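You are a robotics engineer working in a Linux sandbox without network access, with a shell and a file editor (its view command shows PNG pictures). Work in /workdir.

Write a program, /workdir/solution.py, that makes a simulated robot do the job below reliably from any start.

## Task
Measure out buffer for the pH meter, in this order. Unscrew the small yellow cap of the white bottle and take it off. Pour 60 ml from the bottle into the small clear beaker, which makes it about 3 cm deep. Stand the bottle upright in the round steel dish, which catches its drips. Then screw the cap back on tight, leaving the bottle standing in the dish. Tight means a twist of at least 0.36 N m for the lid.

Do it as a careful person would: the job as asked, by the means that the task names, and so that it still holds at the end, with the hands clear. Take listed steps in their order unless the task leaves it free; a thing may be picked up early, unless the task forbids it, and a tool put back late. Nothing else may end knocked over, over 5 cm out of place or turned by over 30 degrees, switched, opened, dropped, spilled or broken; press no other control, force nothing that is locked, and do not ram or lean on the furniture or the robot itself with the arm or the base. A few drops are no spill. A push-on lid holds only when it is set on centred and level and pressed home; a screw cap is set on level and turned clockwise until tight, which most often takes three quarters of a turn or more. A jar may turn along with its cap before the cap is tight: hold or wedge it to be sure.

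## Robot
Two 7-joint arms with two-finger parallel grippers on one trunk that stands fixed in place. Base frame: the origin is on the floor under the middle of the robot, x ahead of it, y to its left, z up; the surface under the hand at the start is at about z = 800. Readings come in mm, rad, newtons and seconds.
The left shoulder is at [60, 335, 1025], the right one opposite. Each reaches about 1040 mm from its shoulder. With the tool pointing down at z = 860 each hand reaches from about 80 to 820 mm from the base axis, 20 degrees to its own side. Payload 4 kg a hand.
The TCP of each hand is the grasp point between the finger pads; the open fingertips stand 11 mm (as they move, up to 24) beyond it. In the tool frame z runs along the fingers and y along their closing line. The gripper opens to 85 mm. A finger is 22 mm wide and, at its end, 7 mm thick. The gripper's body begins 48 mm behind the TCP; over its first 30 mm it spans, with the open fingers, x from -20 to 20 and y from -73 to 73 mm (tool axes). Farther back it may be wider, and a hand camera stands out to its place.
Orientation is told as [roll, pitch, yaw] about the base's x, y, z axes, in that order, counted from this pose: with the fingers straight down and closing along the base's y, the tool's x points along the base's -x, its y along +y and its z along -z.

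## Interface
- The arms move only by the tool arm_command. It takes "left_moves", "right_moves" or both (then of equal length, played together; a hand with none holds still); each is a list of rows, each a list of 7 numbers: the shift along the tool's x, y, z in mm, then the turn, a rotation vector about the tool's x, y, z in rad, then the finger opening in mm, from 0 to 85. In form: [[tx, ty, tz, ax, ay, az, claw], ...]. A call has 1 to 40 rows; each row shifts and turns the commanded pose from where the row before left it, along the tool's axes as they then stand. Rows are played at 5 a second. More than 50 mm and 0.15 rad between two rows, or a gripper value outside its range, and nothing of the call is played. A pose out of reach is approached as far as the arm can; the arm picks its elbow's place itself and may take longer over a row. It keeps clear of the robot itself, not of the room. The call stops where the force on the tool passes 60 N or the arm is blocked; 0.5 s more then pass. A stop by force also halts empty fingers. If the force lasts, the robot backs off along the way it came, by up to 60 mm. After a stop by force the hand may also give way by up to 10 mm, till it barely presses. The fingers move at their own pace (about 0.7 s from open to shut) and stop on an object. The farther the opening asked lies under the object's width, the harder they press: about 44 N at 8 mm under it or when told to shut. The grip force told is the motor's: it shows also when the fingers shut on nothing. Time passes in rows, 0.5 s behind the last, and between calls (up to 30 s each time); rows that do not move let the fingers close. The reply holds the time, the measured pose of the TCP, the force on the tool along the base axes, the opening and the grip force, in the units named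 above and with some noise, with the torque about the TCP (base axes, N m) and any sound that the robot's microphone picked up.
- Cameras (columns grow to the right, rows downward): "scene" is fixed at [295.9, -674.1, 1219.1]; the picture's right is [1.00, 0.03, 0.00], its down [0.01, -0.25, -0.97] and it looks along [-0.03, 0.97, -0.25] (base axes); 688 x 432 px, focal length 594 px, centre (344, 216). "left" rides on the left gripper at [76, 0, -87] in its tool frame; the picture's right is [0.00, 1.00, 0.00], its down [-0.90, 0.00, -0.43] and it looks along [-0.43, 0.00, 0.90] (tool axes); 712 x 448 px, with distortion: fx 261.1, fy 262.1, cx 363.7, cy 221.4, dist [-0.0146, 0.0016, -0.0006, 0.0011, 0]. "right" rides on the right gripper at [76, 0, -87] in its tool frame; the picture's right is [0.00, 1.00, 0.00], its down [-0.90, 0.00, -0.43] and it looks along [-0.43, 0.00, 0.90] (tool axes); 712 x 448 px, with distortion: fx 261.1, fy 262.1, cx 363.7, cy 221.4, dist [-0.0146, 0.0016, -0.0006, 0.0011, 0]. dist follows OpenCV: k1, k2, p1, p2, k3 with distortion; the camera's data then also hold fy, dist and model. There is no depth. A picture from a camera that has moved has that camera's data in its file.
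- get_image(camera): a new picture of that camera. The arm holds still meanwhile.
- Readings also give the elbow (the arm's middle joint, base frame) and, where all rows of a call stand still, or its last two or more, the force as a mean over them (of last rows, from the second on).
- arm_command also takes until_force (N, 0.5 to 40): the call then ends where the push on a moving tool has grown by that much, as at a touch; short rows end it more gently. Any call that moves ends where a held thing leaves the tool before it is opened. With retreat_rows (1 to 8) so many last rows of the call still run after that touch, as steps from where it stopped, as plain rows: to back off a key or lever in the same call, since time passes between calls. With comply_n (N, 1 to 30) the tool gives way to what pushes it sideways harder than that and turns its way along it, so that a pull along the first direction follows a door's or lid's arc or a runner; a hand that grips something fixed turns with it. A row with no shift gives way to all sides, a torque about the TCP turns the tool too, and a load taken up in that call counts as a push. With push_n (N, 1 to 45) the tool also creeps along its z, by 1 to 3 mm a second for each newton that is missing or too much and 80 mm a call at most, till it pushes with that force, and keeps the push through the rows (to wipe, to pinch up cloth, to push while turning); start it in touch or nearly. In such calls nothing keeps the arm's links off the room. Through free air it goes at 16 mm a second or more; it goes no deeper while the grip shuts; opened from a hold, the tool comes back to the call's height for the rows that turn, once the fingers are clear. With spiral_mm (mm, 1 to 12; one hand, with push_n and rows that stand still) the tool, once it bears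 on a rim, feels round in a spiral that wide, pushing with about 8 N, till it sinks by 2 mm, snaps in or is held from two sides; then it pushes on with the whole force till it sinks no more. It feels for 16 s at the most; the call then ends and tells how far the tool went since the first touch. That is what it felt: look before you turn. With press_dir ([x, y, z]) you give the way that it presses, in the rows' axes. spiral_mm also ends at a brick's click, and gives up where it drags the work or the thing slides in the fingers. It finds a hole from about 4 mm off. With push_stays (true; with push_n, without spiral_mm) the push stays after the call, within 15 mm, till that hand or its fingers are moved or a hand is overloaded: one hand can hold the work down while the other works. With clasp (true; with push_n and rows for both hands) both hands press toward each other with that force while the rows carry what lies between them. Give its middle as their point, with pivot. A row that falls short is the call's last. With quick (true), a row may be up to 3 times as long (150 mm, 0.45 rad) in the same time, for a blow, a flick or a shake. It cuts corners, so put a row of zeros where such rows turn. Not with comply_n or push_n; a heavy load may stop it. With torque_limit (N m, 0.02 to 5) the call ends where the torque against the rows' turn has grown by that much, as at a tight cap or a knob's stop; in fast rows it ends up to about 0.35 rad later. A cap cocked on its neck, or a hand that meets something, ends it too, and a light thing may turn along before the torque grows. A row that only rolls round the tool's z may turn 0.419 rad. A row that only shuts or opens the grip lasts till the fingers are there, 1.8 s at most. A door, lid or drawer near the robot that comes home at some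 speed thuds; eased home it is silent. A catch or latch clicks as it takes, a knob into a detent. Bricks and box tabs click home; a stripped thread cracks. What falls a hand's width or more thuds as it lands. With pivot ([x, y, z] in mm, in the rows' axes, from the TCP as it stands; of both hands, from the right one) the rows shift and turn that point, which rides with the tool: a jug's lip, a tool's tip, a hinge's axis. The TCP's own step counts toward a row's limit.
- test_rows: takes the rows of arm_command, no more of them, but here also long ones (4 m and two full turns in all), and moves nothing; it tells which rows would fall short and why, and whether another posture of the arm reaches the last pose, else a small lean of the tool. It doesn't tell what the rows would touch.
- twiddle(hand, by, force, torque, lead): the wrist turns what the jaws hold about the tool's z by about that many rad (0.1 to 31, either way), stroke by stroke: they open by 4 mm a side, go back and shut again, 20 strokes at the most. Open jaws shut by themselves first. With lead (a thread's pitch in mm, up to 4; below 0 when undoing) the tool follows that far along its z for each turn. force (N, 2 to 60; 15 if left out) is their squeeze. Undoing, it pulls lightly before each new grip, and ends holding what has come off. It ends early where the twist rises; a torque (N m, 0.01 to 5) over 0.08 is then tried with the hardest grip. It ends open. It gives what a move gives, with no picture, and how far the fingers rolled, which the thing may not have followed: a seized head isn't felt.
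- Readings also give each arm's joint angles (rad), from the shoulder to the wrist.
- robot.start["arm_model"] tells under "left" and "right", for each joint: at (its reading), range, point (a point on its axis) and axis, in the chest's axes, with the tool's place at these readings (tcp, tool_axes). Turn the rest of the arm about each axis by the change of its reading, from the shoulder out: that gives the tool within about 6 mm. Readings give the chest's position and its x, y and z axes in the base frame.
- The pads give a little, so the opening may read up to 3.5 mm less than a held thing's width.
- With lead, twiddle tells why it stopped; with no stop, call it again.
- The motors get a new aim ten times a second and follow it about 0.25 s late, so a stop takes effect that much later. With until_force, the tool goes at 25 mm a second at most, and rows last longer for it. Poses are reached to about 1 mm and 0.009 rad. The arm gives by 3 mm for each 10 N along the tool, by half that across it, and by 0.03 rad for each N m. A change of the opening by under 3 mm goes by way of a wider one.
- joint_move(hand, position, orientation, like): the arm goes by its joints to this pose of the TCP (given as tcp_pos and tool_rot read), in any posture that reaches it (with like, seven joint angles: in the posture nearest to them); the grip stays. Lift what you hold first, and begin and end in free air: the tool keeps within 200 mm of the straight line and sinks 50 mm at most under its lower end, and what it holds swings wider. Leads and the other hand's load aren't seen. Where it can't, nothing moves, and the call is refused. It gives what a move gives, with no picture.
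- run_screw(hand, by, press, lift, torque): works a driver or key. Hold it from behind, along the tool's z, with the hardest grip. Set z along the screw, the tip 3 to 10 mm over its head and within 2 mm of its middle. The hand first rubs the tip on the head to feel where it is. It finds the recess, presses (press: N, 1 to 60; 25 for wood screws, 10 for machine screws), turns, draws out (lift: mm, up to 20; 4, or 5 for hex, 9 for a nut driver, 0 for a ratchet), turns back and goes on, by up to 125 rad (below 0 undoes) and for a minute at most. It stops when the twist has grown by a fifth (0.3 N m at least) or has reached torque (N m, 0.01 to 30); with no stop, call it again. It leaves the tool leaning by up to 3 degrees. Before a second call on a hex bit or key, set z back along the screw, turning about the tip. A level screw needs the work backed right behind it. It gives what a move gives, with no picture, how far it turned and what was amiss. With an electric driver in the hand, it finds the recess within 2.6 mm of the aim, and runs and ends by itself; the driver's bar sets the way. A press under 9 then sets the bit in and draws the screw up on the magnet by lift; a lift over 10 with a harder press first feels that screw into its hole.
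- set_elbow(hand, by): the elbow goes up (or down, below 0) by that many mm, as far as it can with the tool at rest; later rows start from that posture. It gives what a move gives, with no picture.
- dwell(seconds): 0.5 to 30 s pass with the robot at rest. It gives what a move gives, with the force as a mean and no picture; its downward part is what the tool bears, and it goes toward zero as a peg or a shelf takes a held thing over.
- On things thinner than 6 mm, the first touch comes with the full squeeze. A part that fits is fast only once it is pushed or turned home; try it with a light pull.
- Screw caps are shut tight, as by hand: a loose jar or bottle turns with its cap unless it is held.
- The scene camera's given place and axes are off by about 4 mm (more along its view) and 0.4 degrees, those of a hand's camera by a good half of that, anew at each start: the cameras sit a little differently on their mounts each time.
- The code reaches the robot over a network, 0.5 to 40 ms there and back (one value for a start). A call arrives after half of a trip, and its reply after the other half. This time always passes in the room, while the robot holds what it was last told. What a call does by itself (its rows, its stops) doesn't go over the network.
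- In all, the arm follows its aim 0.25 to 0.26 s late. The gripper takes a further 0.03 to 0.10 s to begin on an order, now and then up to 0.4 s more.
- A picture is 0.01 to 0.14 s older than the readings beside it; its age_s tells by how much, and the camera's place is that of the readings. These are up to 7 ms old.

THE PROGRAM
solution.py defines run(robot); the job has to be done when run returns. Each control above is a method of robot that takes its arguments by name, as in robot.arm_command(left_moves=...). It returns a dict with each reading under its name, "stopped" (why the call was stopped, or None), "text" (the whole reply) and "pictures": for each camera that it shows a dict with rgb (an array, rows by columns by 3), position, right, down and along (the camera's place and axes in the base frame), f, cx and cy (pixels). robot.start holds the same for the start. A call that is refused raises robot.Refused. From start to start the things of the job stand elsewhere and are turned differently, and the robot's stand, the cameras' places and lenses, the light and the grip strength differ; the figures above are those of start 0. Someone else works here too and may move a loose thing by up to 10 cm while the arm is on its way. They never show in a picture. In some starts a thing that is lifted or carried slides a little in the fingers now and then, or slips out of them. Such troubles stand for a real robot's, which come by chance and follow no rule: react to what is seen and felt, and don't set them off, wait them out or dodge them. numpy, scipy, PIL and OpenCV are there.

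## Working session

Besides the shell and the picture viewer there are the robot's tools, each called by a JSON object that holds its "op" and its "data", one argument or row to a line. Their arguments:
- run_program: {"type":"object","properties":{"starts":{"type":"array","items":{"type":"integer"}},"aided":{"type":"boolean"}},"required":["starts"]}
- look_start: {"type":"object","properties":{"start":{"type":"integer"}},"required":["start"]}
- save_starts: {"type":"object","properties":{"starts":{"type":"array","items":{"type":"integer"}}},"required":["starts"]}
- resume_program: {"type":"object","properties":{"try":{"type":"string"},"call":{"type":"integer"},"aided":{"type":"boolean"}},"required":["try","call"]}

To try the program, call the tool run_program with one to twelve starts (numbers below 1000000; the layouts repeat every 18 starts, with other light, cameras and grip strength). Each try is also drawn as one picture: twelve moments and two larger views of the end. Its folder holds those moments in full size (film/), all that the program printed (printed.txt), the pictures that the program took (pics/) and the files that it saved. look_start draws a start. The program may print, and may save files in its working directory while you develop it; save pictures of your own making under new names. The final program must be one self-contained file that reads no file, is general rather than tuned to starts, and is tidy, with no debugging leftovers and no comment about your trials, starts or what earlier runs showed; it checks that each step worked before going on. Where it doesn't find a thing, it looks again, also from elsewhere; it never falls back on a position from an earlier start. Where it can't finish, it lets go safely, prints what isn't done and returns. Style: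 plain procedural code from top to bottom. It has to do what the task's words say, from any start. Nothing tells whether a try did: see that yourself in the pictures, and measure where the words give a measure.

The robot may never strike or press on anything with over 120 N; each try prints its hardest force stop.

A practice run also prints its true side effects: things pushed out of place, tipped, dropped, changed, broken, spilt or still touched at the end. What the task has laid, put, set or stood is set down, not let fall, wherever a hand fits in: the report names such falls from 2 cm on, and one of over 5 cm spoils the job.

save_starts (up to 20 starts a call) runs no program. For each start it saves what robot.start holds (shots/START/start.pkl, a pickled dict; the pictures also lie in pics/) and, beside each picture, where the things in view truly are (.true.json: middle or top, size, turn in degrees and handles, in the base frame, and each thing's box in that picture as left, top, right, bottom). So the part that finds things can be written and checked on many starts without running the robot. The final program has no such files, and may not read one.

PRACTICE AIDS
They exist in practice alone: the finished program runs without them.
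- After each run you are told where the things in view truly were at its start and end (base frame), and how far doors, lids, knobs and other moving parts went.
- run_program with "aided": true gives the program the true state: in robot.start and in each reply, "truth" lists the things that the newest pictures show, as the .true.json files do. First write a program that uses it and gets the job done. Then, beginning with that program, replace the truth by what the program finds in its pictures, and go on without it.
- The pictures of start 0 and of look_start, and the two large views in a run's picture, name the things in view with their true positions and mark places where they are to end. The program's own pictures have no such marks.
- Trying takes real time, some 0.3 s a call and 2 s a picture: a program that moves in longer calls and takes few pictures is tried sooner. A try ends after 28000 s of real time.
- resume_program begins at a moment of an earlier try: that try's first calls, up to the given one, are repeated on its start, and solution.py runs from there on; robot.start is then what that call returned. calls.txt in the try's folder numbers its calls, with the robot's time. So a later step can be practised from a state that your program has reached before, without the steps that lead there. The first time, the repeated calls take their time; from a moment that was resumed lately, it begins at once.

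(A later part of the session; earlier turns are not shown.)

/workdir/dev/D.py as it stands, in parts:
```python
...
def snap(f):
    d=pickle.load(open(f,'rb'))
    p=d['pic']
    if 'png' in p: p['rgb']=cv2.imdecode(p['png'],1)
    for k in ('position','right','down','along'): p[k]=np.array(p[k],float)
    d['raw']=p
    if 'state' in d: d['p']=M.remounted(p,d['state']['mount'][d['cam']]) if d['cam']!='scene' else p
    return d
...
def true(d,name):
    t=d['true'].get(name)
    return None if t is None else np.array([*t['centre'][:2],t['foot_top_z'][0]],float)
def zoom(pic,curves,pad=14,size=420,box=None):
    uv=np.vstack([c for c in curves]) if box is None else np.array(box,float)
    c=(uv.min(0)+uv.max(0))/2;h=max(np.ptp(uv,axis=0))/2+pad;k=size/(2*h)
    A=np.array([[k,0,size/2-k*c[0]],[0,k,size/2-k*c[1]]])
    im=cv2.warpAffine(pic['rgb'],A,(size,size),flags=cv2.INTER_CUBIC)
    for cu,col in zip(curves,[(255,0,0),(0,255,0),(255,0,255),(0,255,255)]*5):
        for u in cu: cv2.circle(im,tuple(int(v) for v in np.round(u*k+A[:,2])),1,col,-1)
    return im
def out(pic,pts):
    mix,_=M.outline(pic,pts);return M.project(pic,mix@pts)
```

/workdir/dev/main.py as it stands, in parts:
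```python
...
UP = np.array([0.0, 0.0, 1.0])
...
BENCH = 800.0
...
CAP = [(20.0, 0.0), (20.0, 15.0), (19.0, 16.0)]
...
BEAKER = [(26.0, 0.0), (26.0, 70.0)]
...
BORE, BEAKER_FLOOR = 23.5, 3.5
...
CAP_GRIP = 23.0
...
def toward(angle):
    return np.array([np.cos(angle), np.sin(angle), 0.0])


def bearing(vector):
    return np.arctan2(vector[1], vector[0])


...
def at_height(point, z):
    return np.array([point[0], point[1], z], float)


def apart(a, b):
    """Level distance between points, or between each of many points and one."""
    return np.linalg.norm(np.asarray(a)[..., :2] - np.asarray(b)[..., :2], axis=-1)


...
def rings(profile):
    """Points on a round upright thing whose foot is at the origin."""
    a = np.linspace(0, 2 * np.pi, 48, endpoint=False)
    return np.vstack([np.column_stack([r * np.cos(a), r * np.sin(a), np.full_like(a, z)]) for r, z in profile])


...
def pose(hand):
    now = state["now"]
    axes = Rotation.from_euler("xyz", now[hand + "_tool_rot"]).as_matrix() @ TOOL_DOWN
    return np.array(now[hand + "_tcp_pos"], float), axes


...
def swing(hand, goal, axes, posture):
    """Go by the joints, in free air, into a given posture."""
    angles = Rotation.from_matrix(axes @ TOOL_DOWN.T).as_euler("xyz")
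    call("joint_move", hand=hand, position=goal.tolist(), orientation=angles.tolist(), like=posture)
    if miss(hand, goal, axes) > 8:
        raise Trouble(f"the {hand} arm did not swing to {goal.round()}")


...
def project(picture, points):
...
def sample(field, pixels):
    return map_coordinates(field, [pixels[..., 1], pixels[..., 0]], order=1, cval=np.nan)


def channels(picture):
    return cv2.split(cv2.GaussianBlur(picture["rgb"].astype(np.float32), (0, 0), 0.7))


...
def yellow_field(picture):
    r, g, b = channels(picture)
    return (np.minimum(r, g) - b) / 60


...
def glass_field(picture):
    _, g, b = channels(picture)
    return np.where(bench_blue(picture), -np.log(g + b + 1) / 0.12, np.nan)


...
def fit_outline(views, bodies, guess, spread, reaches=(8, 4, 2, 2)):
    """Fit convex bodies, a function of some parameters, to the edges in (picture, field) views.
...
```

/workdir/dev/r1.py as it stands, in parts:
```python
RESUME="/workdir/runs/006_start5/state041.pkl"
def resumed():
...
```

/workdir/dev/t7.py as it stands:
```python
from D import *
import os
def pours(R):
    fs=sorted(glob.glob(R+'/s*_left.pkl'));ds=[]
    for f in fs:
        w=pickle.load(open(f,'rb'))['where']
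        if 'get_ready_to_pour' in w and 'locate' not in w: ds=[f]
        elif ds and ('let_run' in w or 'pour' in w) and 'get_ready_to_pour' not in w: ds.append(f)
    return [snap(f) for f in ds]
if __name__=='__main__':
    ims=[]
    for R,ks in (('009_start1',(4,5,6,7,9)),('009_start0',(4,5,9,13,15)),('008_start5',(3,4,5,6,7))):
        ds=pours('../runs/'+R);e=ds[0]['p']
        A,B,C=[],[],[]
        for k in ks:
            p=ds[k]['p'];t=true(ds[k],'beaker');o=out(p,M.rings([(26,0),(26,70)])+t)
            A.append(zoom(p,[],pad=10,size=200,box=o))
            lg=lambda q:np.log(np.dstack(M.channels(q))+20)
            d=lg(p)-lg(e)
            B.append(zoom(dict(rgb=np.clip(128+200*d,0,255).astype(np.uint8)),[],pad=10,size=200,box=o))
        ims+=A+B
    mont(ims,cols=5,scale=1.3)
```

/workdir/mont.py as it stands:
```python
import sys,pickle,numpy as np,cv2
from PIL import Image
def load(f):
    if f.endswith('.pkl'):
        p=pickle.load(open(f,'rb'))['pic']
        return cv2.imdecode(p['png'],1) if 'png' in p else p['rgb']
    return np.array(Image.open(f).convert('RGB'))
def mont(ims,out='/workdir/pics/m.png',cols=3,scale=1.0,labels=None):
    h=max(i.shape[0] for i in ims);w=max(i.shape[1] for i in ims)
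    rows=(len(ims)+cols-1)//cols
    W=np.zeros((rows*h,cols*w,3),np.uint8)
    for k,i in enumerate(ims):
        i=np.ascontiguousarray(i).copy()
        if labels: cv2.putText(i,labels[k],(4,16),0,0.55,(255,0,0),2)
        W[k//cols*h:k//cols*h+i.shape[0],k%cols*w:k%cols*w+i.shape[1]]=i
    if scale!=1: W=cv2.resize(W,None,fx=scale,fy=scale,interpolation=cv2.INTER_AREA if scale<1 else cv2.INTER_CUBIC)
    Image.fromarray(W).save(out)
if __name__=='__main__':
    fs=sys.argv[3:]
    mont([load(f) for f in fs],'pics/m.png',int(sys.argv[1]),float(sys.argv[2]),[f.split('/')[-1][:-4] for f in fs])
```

View /workdir/pics/m.png

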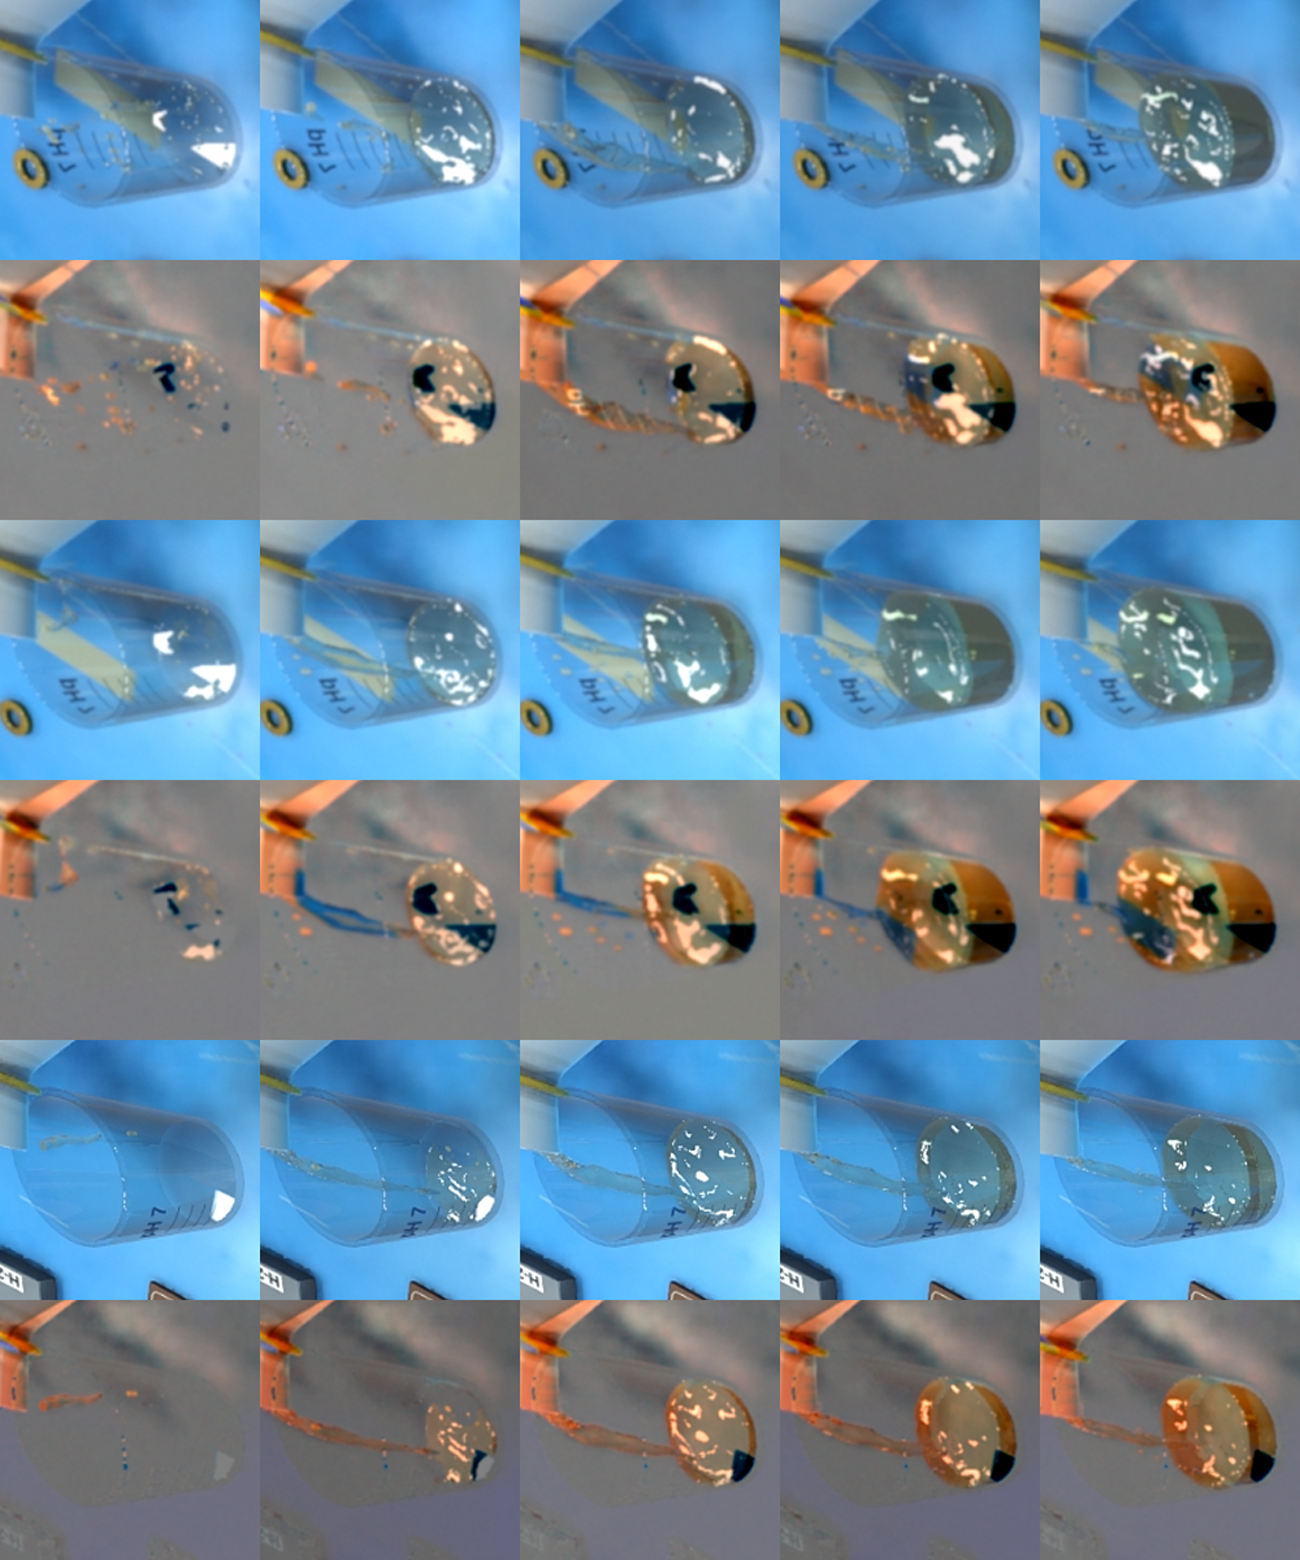

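```bash
cd /workdir/dev; cat > t8.py <<'E'
from t7 import *
import time
from main import *
def change_field(picture, before):
    now, then = np.dstack(channels(picture)), np.dstack(channels(before))
    exposure = np.median(now[::8, ::8] / (then[::8, ::8] + 1), axis=(0, 1))
    return np.linalg.norm(now - exposure * then, axis=2) / 50
def lv(picture, empty, beaker,dbg=None):
    field = change_field(picture, empty)
    floor = beaker + UP * BEAKER_FLOOR
    depths = np.arange(0.0, 60.0, 0.5)
    far = np.array([toward(bearing(beaker - picture["position"]) + a) for a in np.radians(np.arange(-55, 56, 5))])
    wet = np.median(sample(field, project(picture, floor + BORE * far + depths[:, None, None] * UP)), axis=1)
    d0=depth = depths[np.cumsum(np.clip(np.nan_to_num(wet), 0, 0.9) - 0.45).argmax()]
    support=0;fit=[0,0,depth]
    if depth > 2:
        fit, support = fit_outline([(picture, field)], lambda p: [rings([(BORE, 0), (BORE, p[2])]) + floor + [*p[:2], 0]],
                                   [0, 0, depth], [1, 1, 3], (3, 2))
        if support > 0.4:
            depth = fit[2]
    if dbg is not None: dbg.append(zoom(dict(rgb=np.dstack([np.clip(field*110,0,255).astype(np.uint8)]*3)),[out(picture,rings([(BORE,0),(BORE,depth)])+floor+[*fit[:2],0])],pad=10,size=200,box=out(picture,rings(BEAKER)+beaker)))
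    return np.pi * BORE ** 2 * depth / 1000, np.pi * BORE ** 2 * d0 / 1000, support, fit[0],fit[1],wet[100]
if __name__=='__main__':
  dbg=[]
  for R in ('009_start1','009_start0','008_start5','006_start5'):
    ds=pours('../runs/'+R);e=ds[0]['p'];print(R)
    for d in ds[1:]:
        t0=time.process_time();r=lv(d['p'],e,d['state']['beaker'],dbg)
        print(d['S']['t'],np.array(r),round(time.process_time()-t0,3))
  mont(dbg,cols=9,scale=0.9)
E
python3 t8.py
python3 - <<'E'
from D import *
for f in ('009_start0/s025_left','009_start0/s033_left'):
    d=snap(f'../runs/{f}.pkl');print({k:v for k,v in d['S'].items() if 'left' in k and 'joint' in k})
E
sed -n 24,40p ../runs/009_start0/calls.txt
```

```text
009_start1
130.3 [0.   0.   0.   0.   0.   0.04] 0.036
131.2 [0.   0.   0.   0.   0.   0.05] 0.031
132.0 [0.   0.   0.   0.   0.   0.05] 0.031
132.9 [0.   0.   0.   0.   0.   0.04] 0.033
133.8 [10.47  6.94  0.68 -0.09  0.65  0.06] 0.037
134.7 [13.68 13.01  0.48  0.3   0.34  0.14] 0.036
135.6 [32.81 36.43  0.64  0.55  0.41  0.08] 0.035
136.5 [46.3  47.71  0.62  0.4   0.15  0.04] 0.035
137.4 [55.88 56.39  0.67  0.34  0.27  0.05] 0.035
139.9 [62.51 63.33  0.7  -0.05  0.58  0.05] 0.037
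175.2 [103.23 103.23   0.31   0.3    0.34   0.5 ] 0.046
009_start0
120.0 [0.   0.   0.   0.   0.   0.07] 0.036
120.8 [0.   0.   0.   0.   0.   0.06] 0.032
121.7 [0.   0.   0.   0.   0.   0.06] 0.033
122.5 [0.   0.   0.   0.   0.   0.05] 0.041
123.3 [11.84 13.01  0.62  0.06  1.01  0.15] 0.046
124.2 [21.12 21.69  0.64  0.2   0.52  0.08] 0.042
125.0 [26.77 28.63  0.73  0.46  0.48  0.12] 0.041
125.9 [32.37 34.7   0.76  0.62  0.66  0.05] 0.038
126.7 [35.74 36.43  0.73  0.04  0.5   0.13] 0.038
127.5 [40.31 43.37  0.71  0.5   0.46  0.2 ] 0.038
128.4 [47.21 48.58  0.66  0.47  0.39  0.15] 0.038
129.3 [50.69 52.05  0.76  0.44  0.49  0.17] 0.041
130.1 [59.21 59.86  0.69  0.18  0.37  0.17] 0.039
131.0 [64.72 67.66  0.74  0.48  0.63  0.21] 0.039
131.9 [76.59 78.94  0.65  0.26  0.43  0.2 ] 0.038
132.7 [79.4  81.54  0.58  0.2   0.35  0.12] 0.039
133.5 [88.19 90.22  0.58  0.07  0.24  1.35] 0.038
135.8 [92.74 91.95  0.75 -0.48  0.78  1.82] 0.039
170.9 [103.23 103.23   0.33  -0.04   0.67   1.62] 0.038
008_start5
96.1 [0.   0.   0.   0.   0.   0.07] 0.036
96.9 [0.   0.   0.   0.   0.   0.06] 0.034
97.7 [0.   0.   0.   0.   0.   0.08] 0.034
98.5 [0.   0.   0.   0.   0.   0.07] 0.033
99.3 [12.98 13.01  0.68 -0.85  1.76  0.09] 0.039
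100.1 [24.24 25.16  0.62 -0.47  1.83  0.06] 0.039
100.8 [37.24 38.17  0.75 -0.1   1.68  0.08] 0.04
104.8 [50.37 48.58  0.8  -0.84  1.99  0.05] 0.038
139.8 [49.81 47.71  0.79 -0.55  1.99  0.36] 0.039
006_start5
123.6 [0.   0.   0.   0.   0.   0.04] 0.05
123.6 [16.35 16.48  0.68 -0.02  1.4   0.05] 0.041
123.6 [21.49 21.69  0.72  0.47  1.27  0.13] 0.043
123.6 [28.97 29.49  0.59  0.31  1.54  0.04] 0.04
123.6 [35.34 37.3   0.69  0.35  1.2   0.05] 0.038
123.6 [38.41 40.77  0.69  0.41  1.09  0.07] 0.038
123.6 [43.68 41.64  0.55  0.34  1.34  0.07] 0.037
123.6 [45.88 46.84  0.73  0.42  1.15  0.08] 0.038
123.6 [49.82 52.05  0.67  0.33  1.31  0.07] 0.044
123.6 [52.7  53.78  0.74 -0.17  1.13  0.06] 0.052
123.6 [55.31 55.52  0.65  0.21  1.42  0.08] 0.047
129.4 [56.97 56.39  0.74  0.14  1.38  0.08] 0.037
129.4 [57.98 56.39  0.8   0.12  1.65  0.09] 0.036
129.4 [58.14 57.25  0.79  0.05  1.7   0.07] 0.036
169.5 [103.23 103.23   0.31   0.21   1.06   0.99] 0.037
{'left_joint angles': [0.726, 0.473, -0.487, 1.223, 0.211, 1.499, 1.682], "left joints allow a turn about the tool's z of": [1.92, -5.76]}
{'left_joint angles': [-0.592, -0.12, -0.435, 1.869, -0.052, 1.381, 1.951], "left joints allow a turn about the tool's z of": [1.047, -6.283]}
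24 32.7 s arm_command
25 32.7 s get_image
26 34.9 s arm_command
27 36.4 s arm_command
28 56.4 s twiddle
29 57.7 s arm_command
30 58.6 s arm_command
31 63.7 s arm_command
32 66.5 s arm_command
33 66.5 s get_image
34 68.2 s arm_command
35 69.9 s arm_command
36 72.8 s arm_command
37 72.9 s get_image
38 74.0 s arm_command
39 75.9 s arm_command
40 77.0 s arm_command
```

View /workdir/pics/m.png

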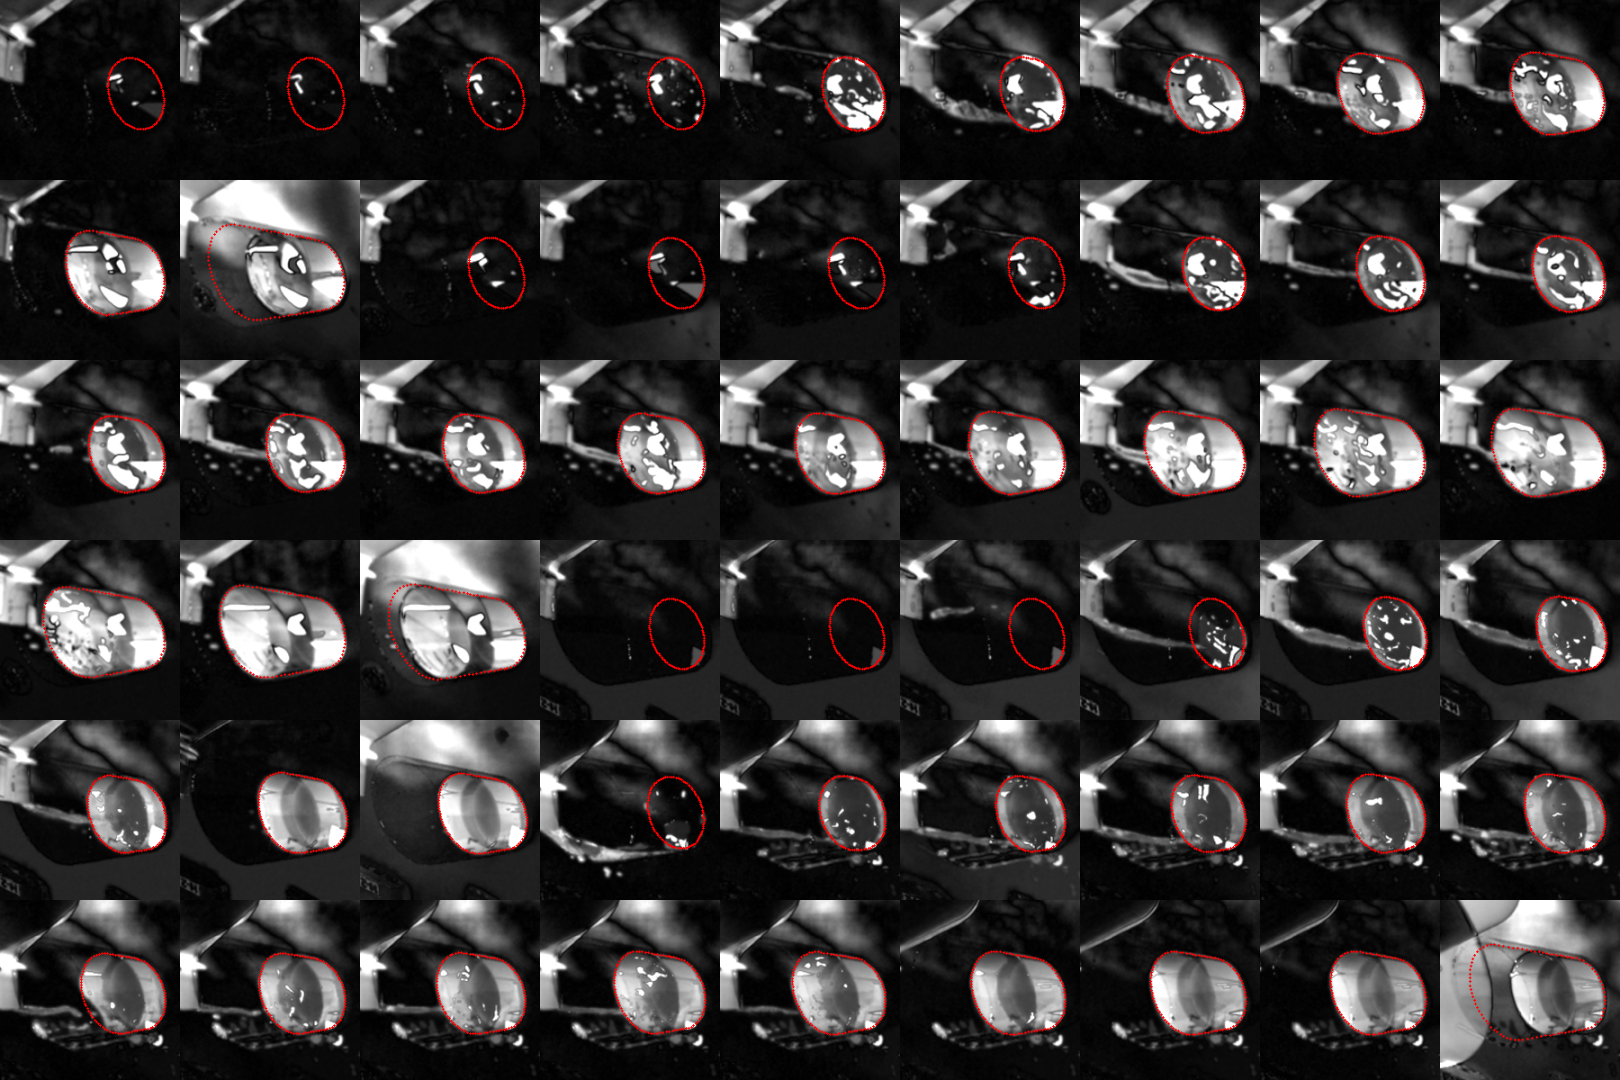

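```bash
cd /workdir/dev; cat > t9.py <<'E'
import t8
from t8 import *
def change_field(picture, before):
    now, then = np.dstack(channels(picture)), np.dstack(channels(before)) + 1
    then *= np.median(now[::8, ::8] / then[::8, ::8], axis=(0, 1))
    size = np.linalg.norm(then, axis=2)
    shade = np.clip((now * then).sum(2) / size ** 2, 0.85, 1.25)
    return np.linalg.norm(now - shade[..., None] * then, axis=2) / (0.15 * np.maximum(size, 150))
t8.change_field=change_field
dbg=[]
for R in ('009_start1','009_start0','008_start5','006_start5'):
    ds=pours('../runs/'+R);e=ds[0]['p'];print(R)
    rs=[lv(d['p'],e,d['state']['beaker'],dbg) for d in ds[1:]]
    print(np.array(rs).T[[0,1,2,5]])
mont(dbg,cols=9,scale=0.8)
body=rings([(26,0),(26,71)])
for R in ('009_start1','009_start0','009_start2','008_start5'):
  for f in sorted(glob.glob(f'../runs/{R}/s*_left.pkl')):
    d=snap(f)
    if 'get_ready_to_pour' not in d['where']: continue
    p=d['p'];t=true(d,'beaker');v=[(p,glass_field(p))]
    fit,s=fit_outline(v,lambda q:[body+at_height(q,BENCH)],t[:2]+[2,-2],[10,10],(5,3,2))
    wrong=[fit_outline(v,lambda q:[body+at_height(q,BENCH)],t[:2]+r*toward(a)[:2],[10,10],(5,3,2)) for r in (15,30,60) for a in np.arange(0,6.2,0.8)]
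    print(f[-24:],fit-t[:2],round(s,2),'wrong',round(max([w[1] for w in wrong if apart(w[0],t)>5]),2))
for n in (33,37,161,164,168):
    for f in glob.glob(f'../runs/009_start0/s{n:03d}_left.pkl'):
        d=snap(f);use(d);p=d['p'];pl,ax=pose('left');g=pl-CAP_GRIP*UP
        fit,s=fit_outline([(p,yellow_field(p))],lambda q:[rings(CAP)+q],g,[10,10,10],(20,10,5,3,2))
        print(n,fit-g,s,true(d,'lid')-g,d['S']['left_opening'])
E
python3 t9.py
```

```text
009_start1
[[ 0.    0.    0.    0.    8.46  7.68 31.46 44.04 53.74 61.1  60.61]
 [ 0.    0.    0.    0.    5.2   6.07 32.96 45.11 54.65 62.46 61.59]
 [ 0.    0.    0.    0.    0.51  0.48  0.68  0.51  0.62  0.6   0.58]
 [ 0.02  0.02  0.02  0.02  0.03  0.08  0.04  0.03  0.02  0.02  0.11]]
009_start0
[[ 0.    0.    0.    0.   11.01 18.49 25.17 30.16 33.69 38.58 45.38 48.51 57.79 62.55 73.66 77.56 86.91 91.48 91.59]
 [ 0.    0.    0.    0.    8.67 18.22 26.89 32.1  34.7  39.9  45.98 49.45 58.12 64.19 76.34 78.94 88.48 91.95 91.95]
 [ 0.    0.    0.    0.    0.69  0.67  0.85  0.89  0.71  0.78  0.74  0.79  0.81  0.76  0.78  0.73  0.73  0.72  0.64]
 [ 0.04  0.03  0.03  0.01  0.06  0.02  0.02  0.02  0.08  0.08  0.04  0.1   0.05  0.1   0.05  0.05  1.07  1.61  1.41]]
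008_start5
[[ 0.    0.    0.    0.   13.7  24.57 36.34 48.66 48.46]
 [ 0.    0.    0.    0.   10.41 21.69 35.57 47.71 47.71]
 [ 0.    0.    0.    0.    0.69  0.79  0.79  0.75  0.75]
 [ 0.05  0.05  0.06  0.06  0.06  0.06  0.06  0.04  0.2 ]]
006_start5
[[ 0.   16.02 20.82 27.61 34.49 38.97 43.74 45.38 49.29 51.27 53.98 55.98 55.76 55.93 54.65]
 [ 0.   13.88 19.95 27.76 33.83 37.3  41.64 44.24 48.58 51.18 53.78 55.52 55.52 55.52 55.52]
 [ 0.    0.71  0.69  0.69  0.8   0.72  0.61  0.75  0.69  0.73  0.74  0.81  0.73  0.72  0.68]
 [ 0.02  0.02  0.08  0.02  0.02  0.04  0.02  0.04  0.03  0.02  0.02  0.03  0.03  0.02  0.5 ]]
009_start1/s056_left.pkl [-0.35 -1.48] 0.87 wrong 0.45
009_start1/s059_left.pkl [-0.58 -1.22] 0.92 wrong 0.4
009_start1/s062_left.pkl [-0.6  -1.19] 0.93 wrong 0.43
009_start1/s065_left.pkl [-0.53 -1.24] 0.76 wrong 0.24
009_start1/s068_left.pkl [-0.48 -1.3 ] 0.71 wrong 0.34
009_start0/s045_left.pkl [-0.2  -1.48] 0.97 wrong 0.43
009_start0/s048_left.pkl [-0.28 -1.42] 0.96 wrong 0.46
009_start0/s051_left.pkl [-0.22 -1.66] 0.91 wrong 0.45
009_start0/s054_left.pkl [-0.04 -1.94] 0.52 wrong 0.4
009_start0/s060_left.pkl [-1.09 -1.19] 0.9 wrong 0.08
009_start0/s062_left.pkl [-0.26 -1.61] 0.94 wrong 0.44
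009_start0/s065_left.pkl [-0.16 -1.45] 0.9 wrong 0.37
009_start0/s068_left.pkl [-0.13 -1.59] 0.86 wrong 0.44
009_start0/s071_left.pkl [ 0.   -1.47] 0.78 wrong 0.41
009_start0/s074_left.pkl [-0.06 -1.52] 0.76 wrong 0.26
009_start2/s062_left.pkl [-1.13 -0.87] 0.88 wrong 0.48
009_start2/s065_left.pkl [-1.02 -0.72] 0.86 wrong 0.5
009_start2/s068_left.pkl [-0.97 -0.86] 0.83 wrong 0.5
009_start2/s071_left.pkl [-1.07 -0.87] 0.67 wrong 0.39
009_start2/s074_left.pkl [-1.03 -0.75] 0.53 wrong 0.36
008_start5/s046_left.pkl [-0.6  -1.49] 0.95 wrong 0.52
008_start5/s049_left.pkl [-0.7  -0.79] 0.97 wrong 0.48
008_start5/s052_left.pkl [-0.62 -0.89] 0.97 wrong 0.49
008_start5/s055_left.pkl [-0.64 -0.81] 0.92 wrong 0.44
008_start5/s058_left.pkl [-0.58 -0.93] 0.73 wrong 0.38
33 [ 0.14 -1.15 11.43] 0.8645833333333334 [-0.1 -2.   9.8] 38.8
37 [ 0.05 -1.42 11.91] 0.8958333333333334 [-0.3 -1.8 10.3] 38.8
161 [ 0.15 -0.82  2.01] 0.9270833333333334 [-0.2 -1.1  0.2] 38.8
164 [-0.28  0.04  1.09] 0.8020833333333334 [-0.4 -0.5 -0.5] 38.8
168 [0.11 0.   0.88] 0.7395833333333334 [-0.4 -0.1  0.3] 38.8
```

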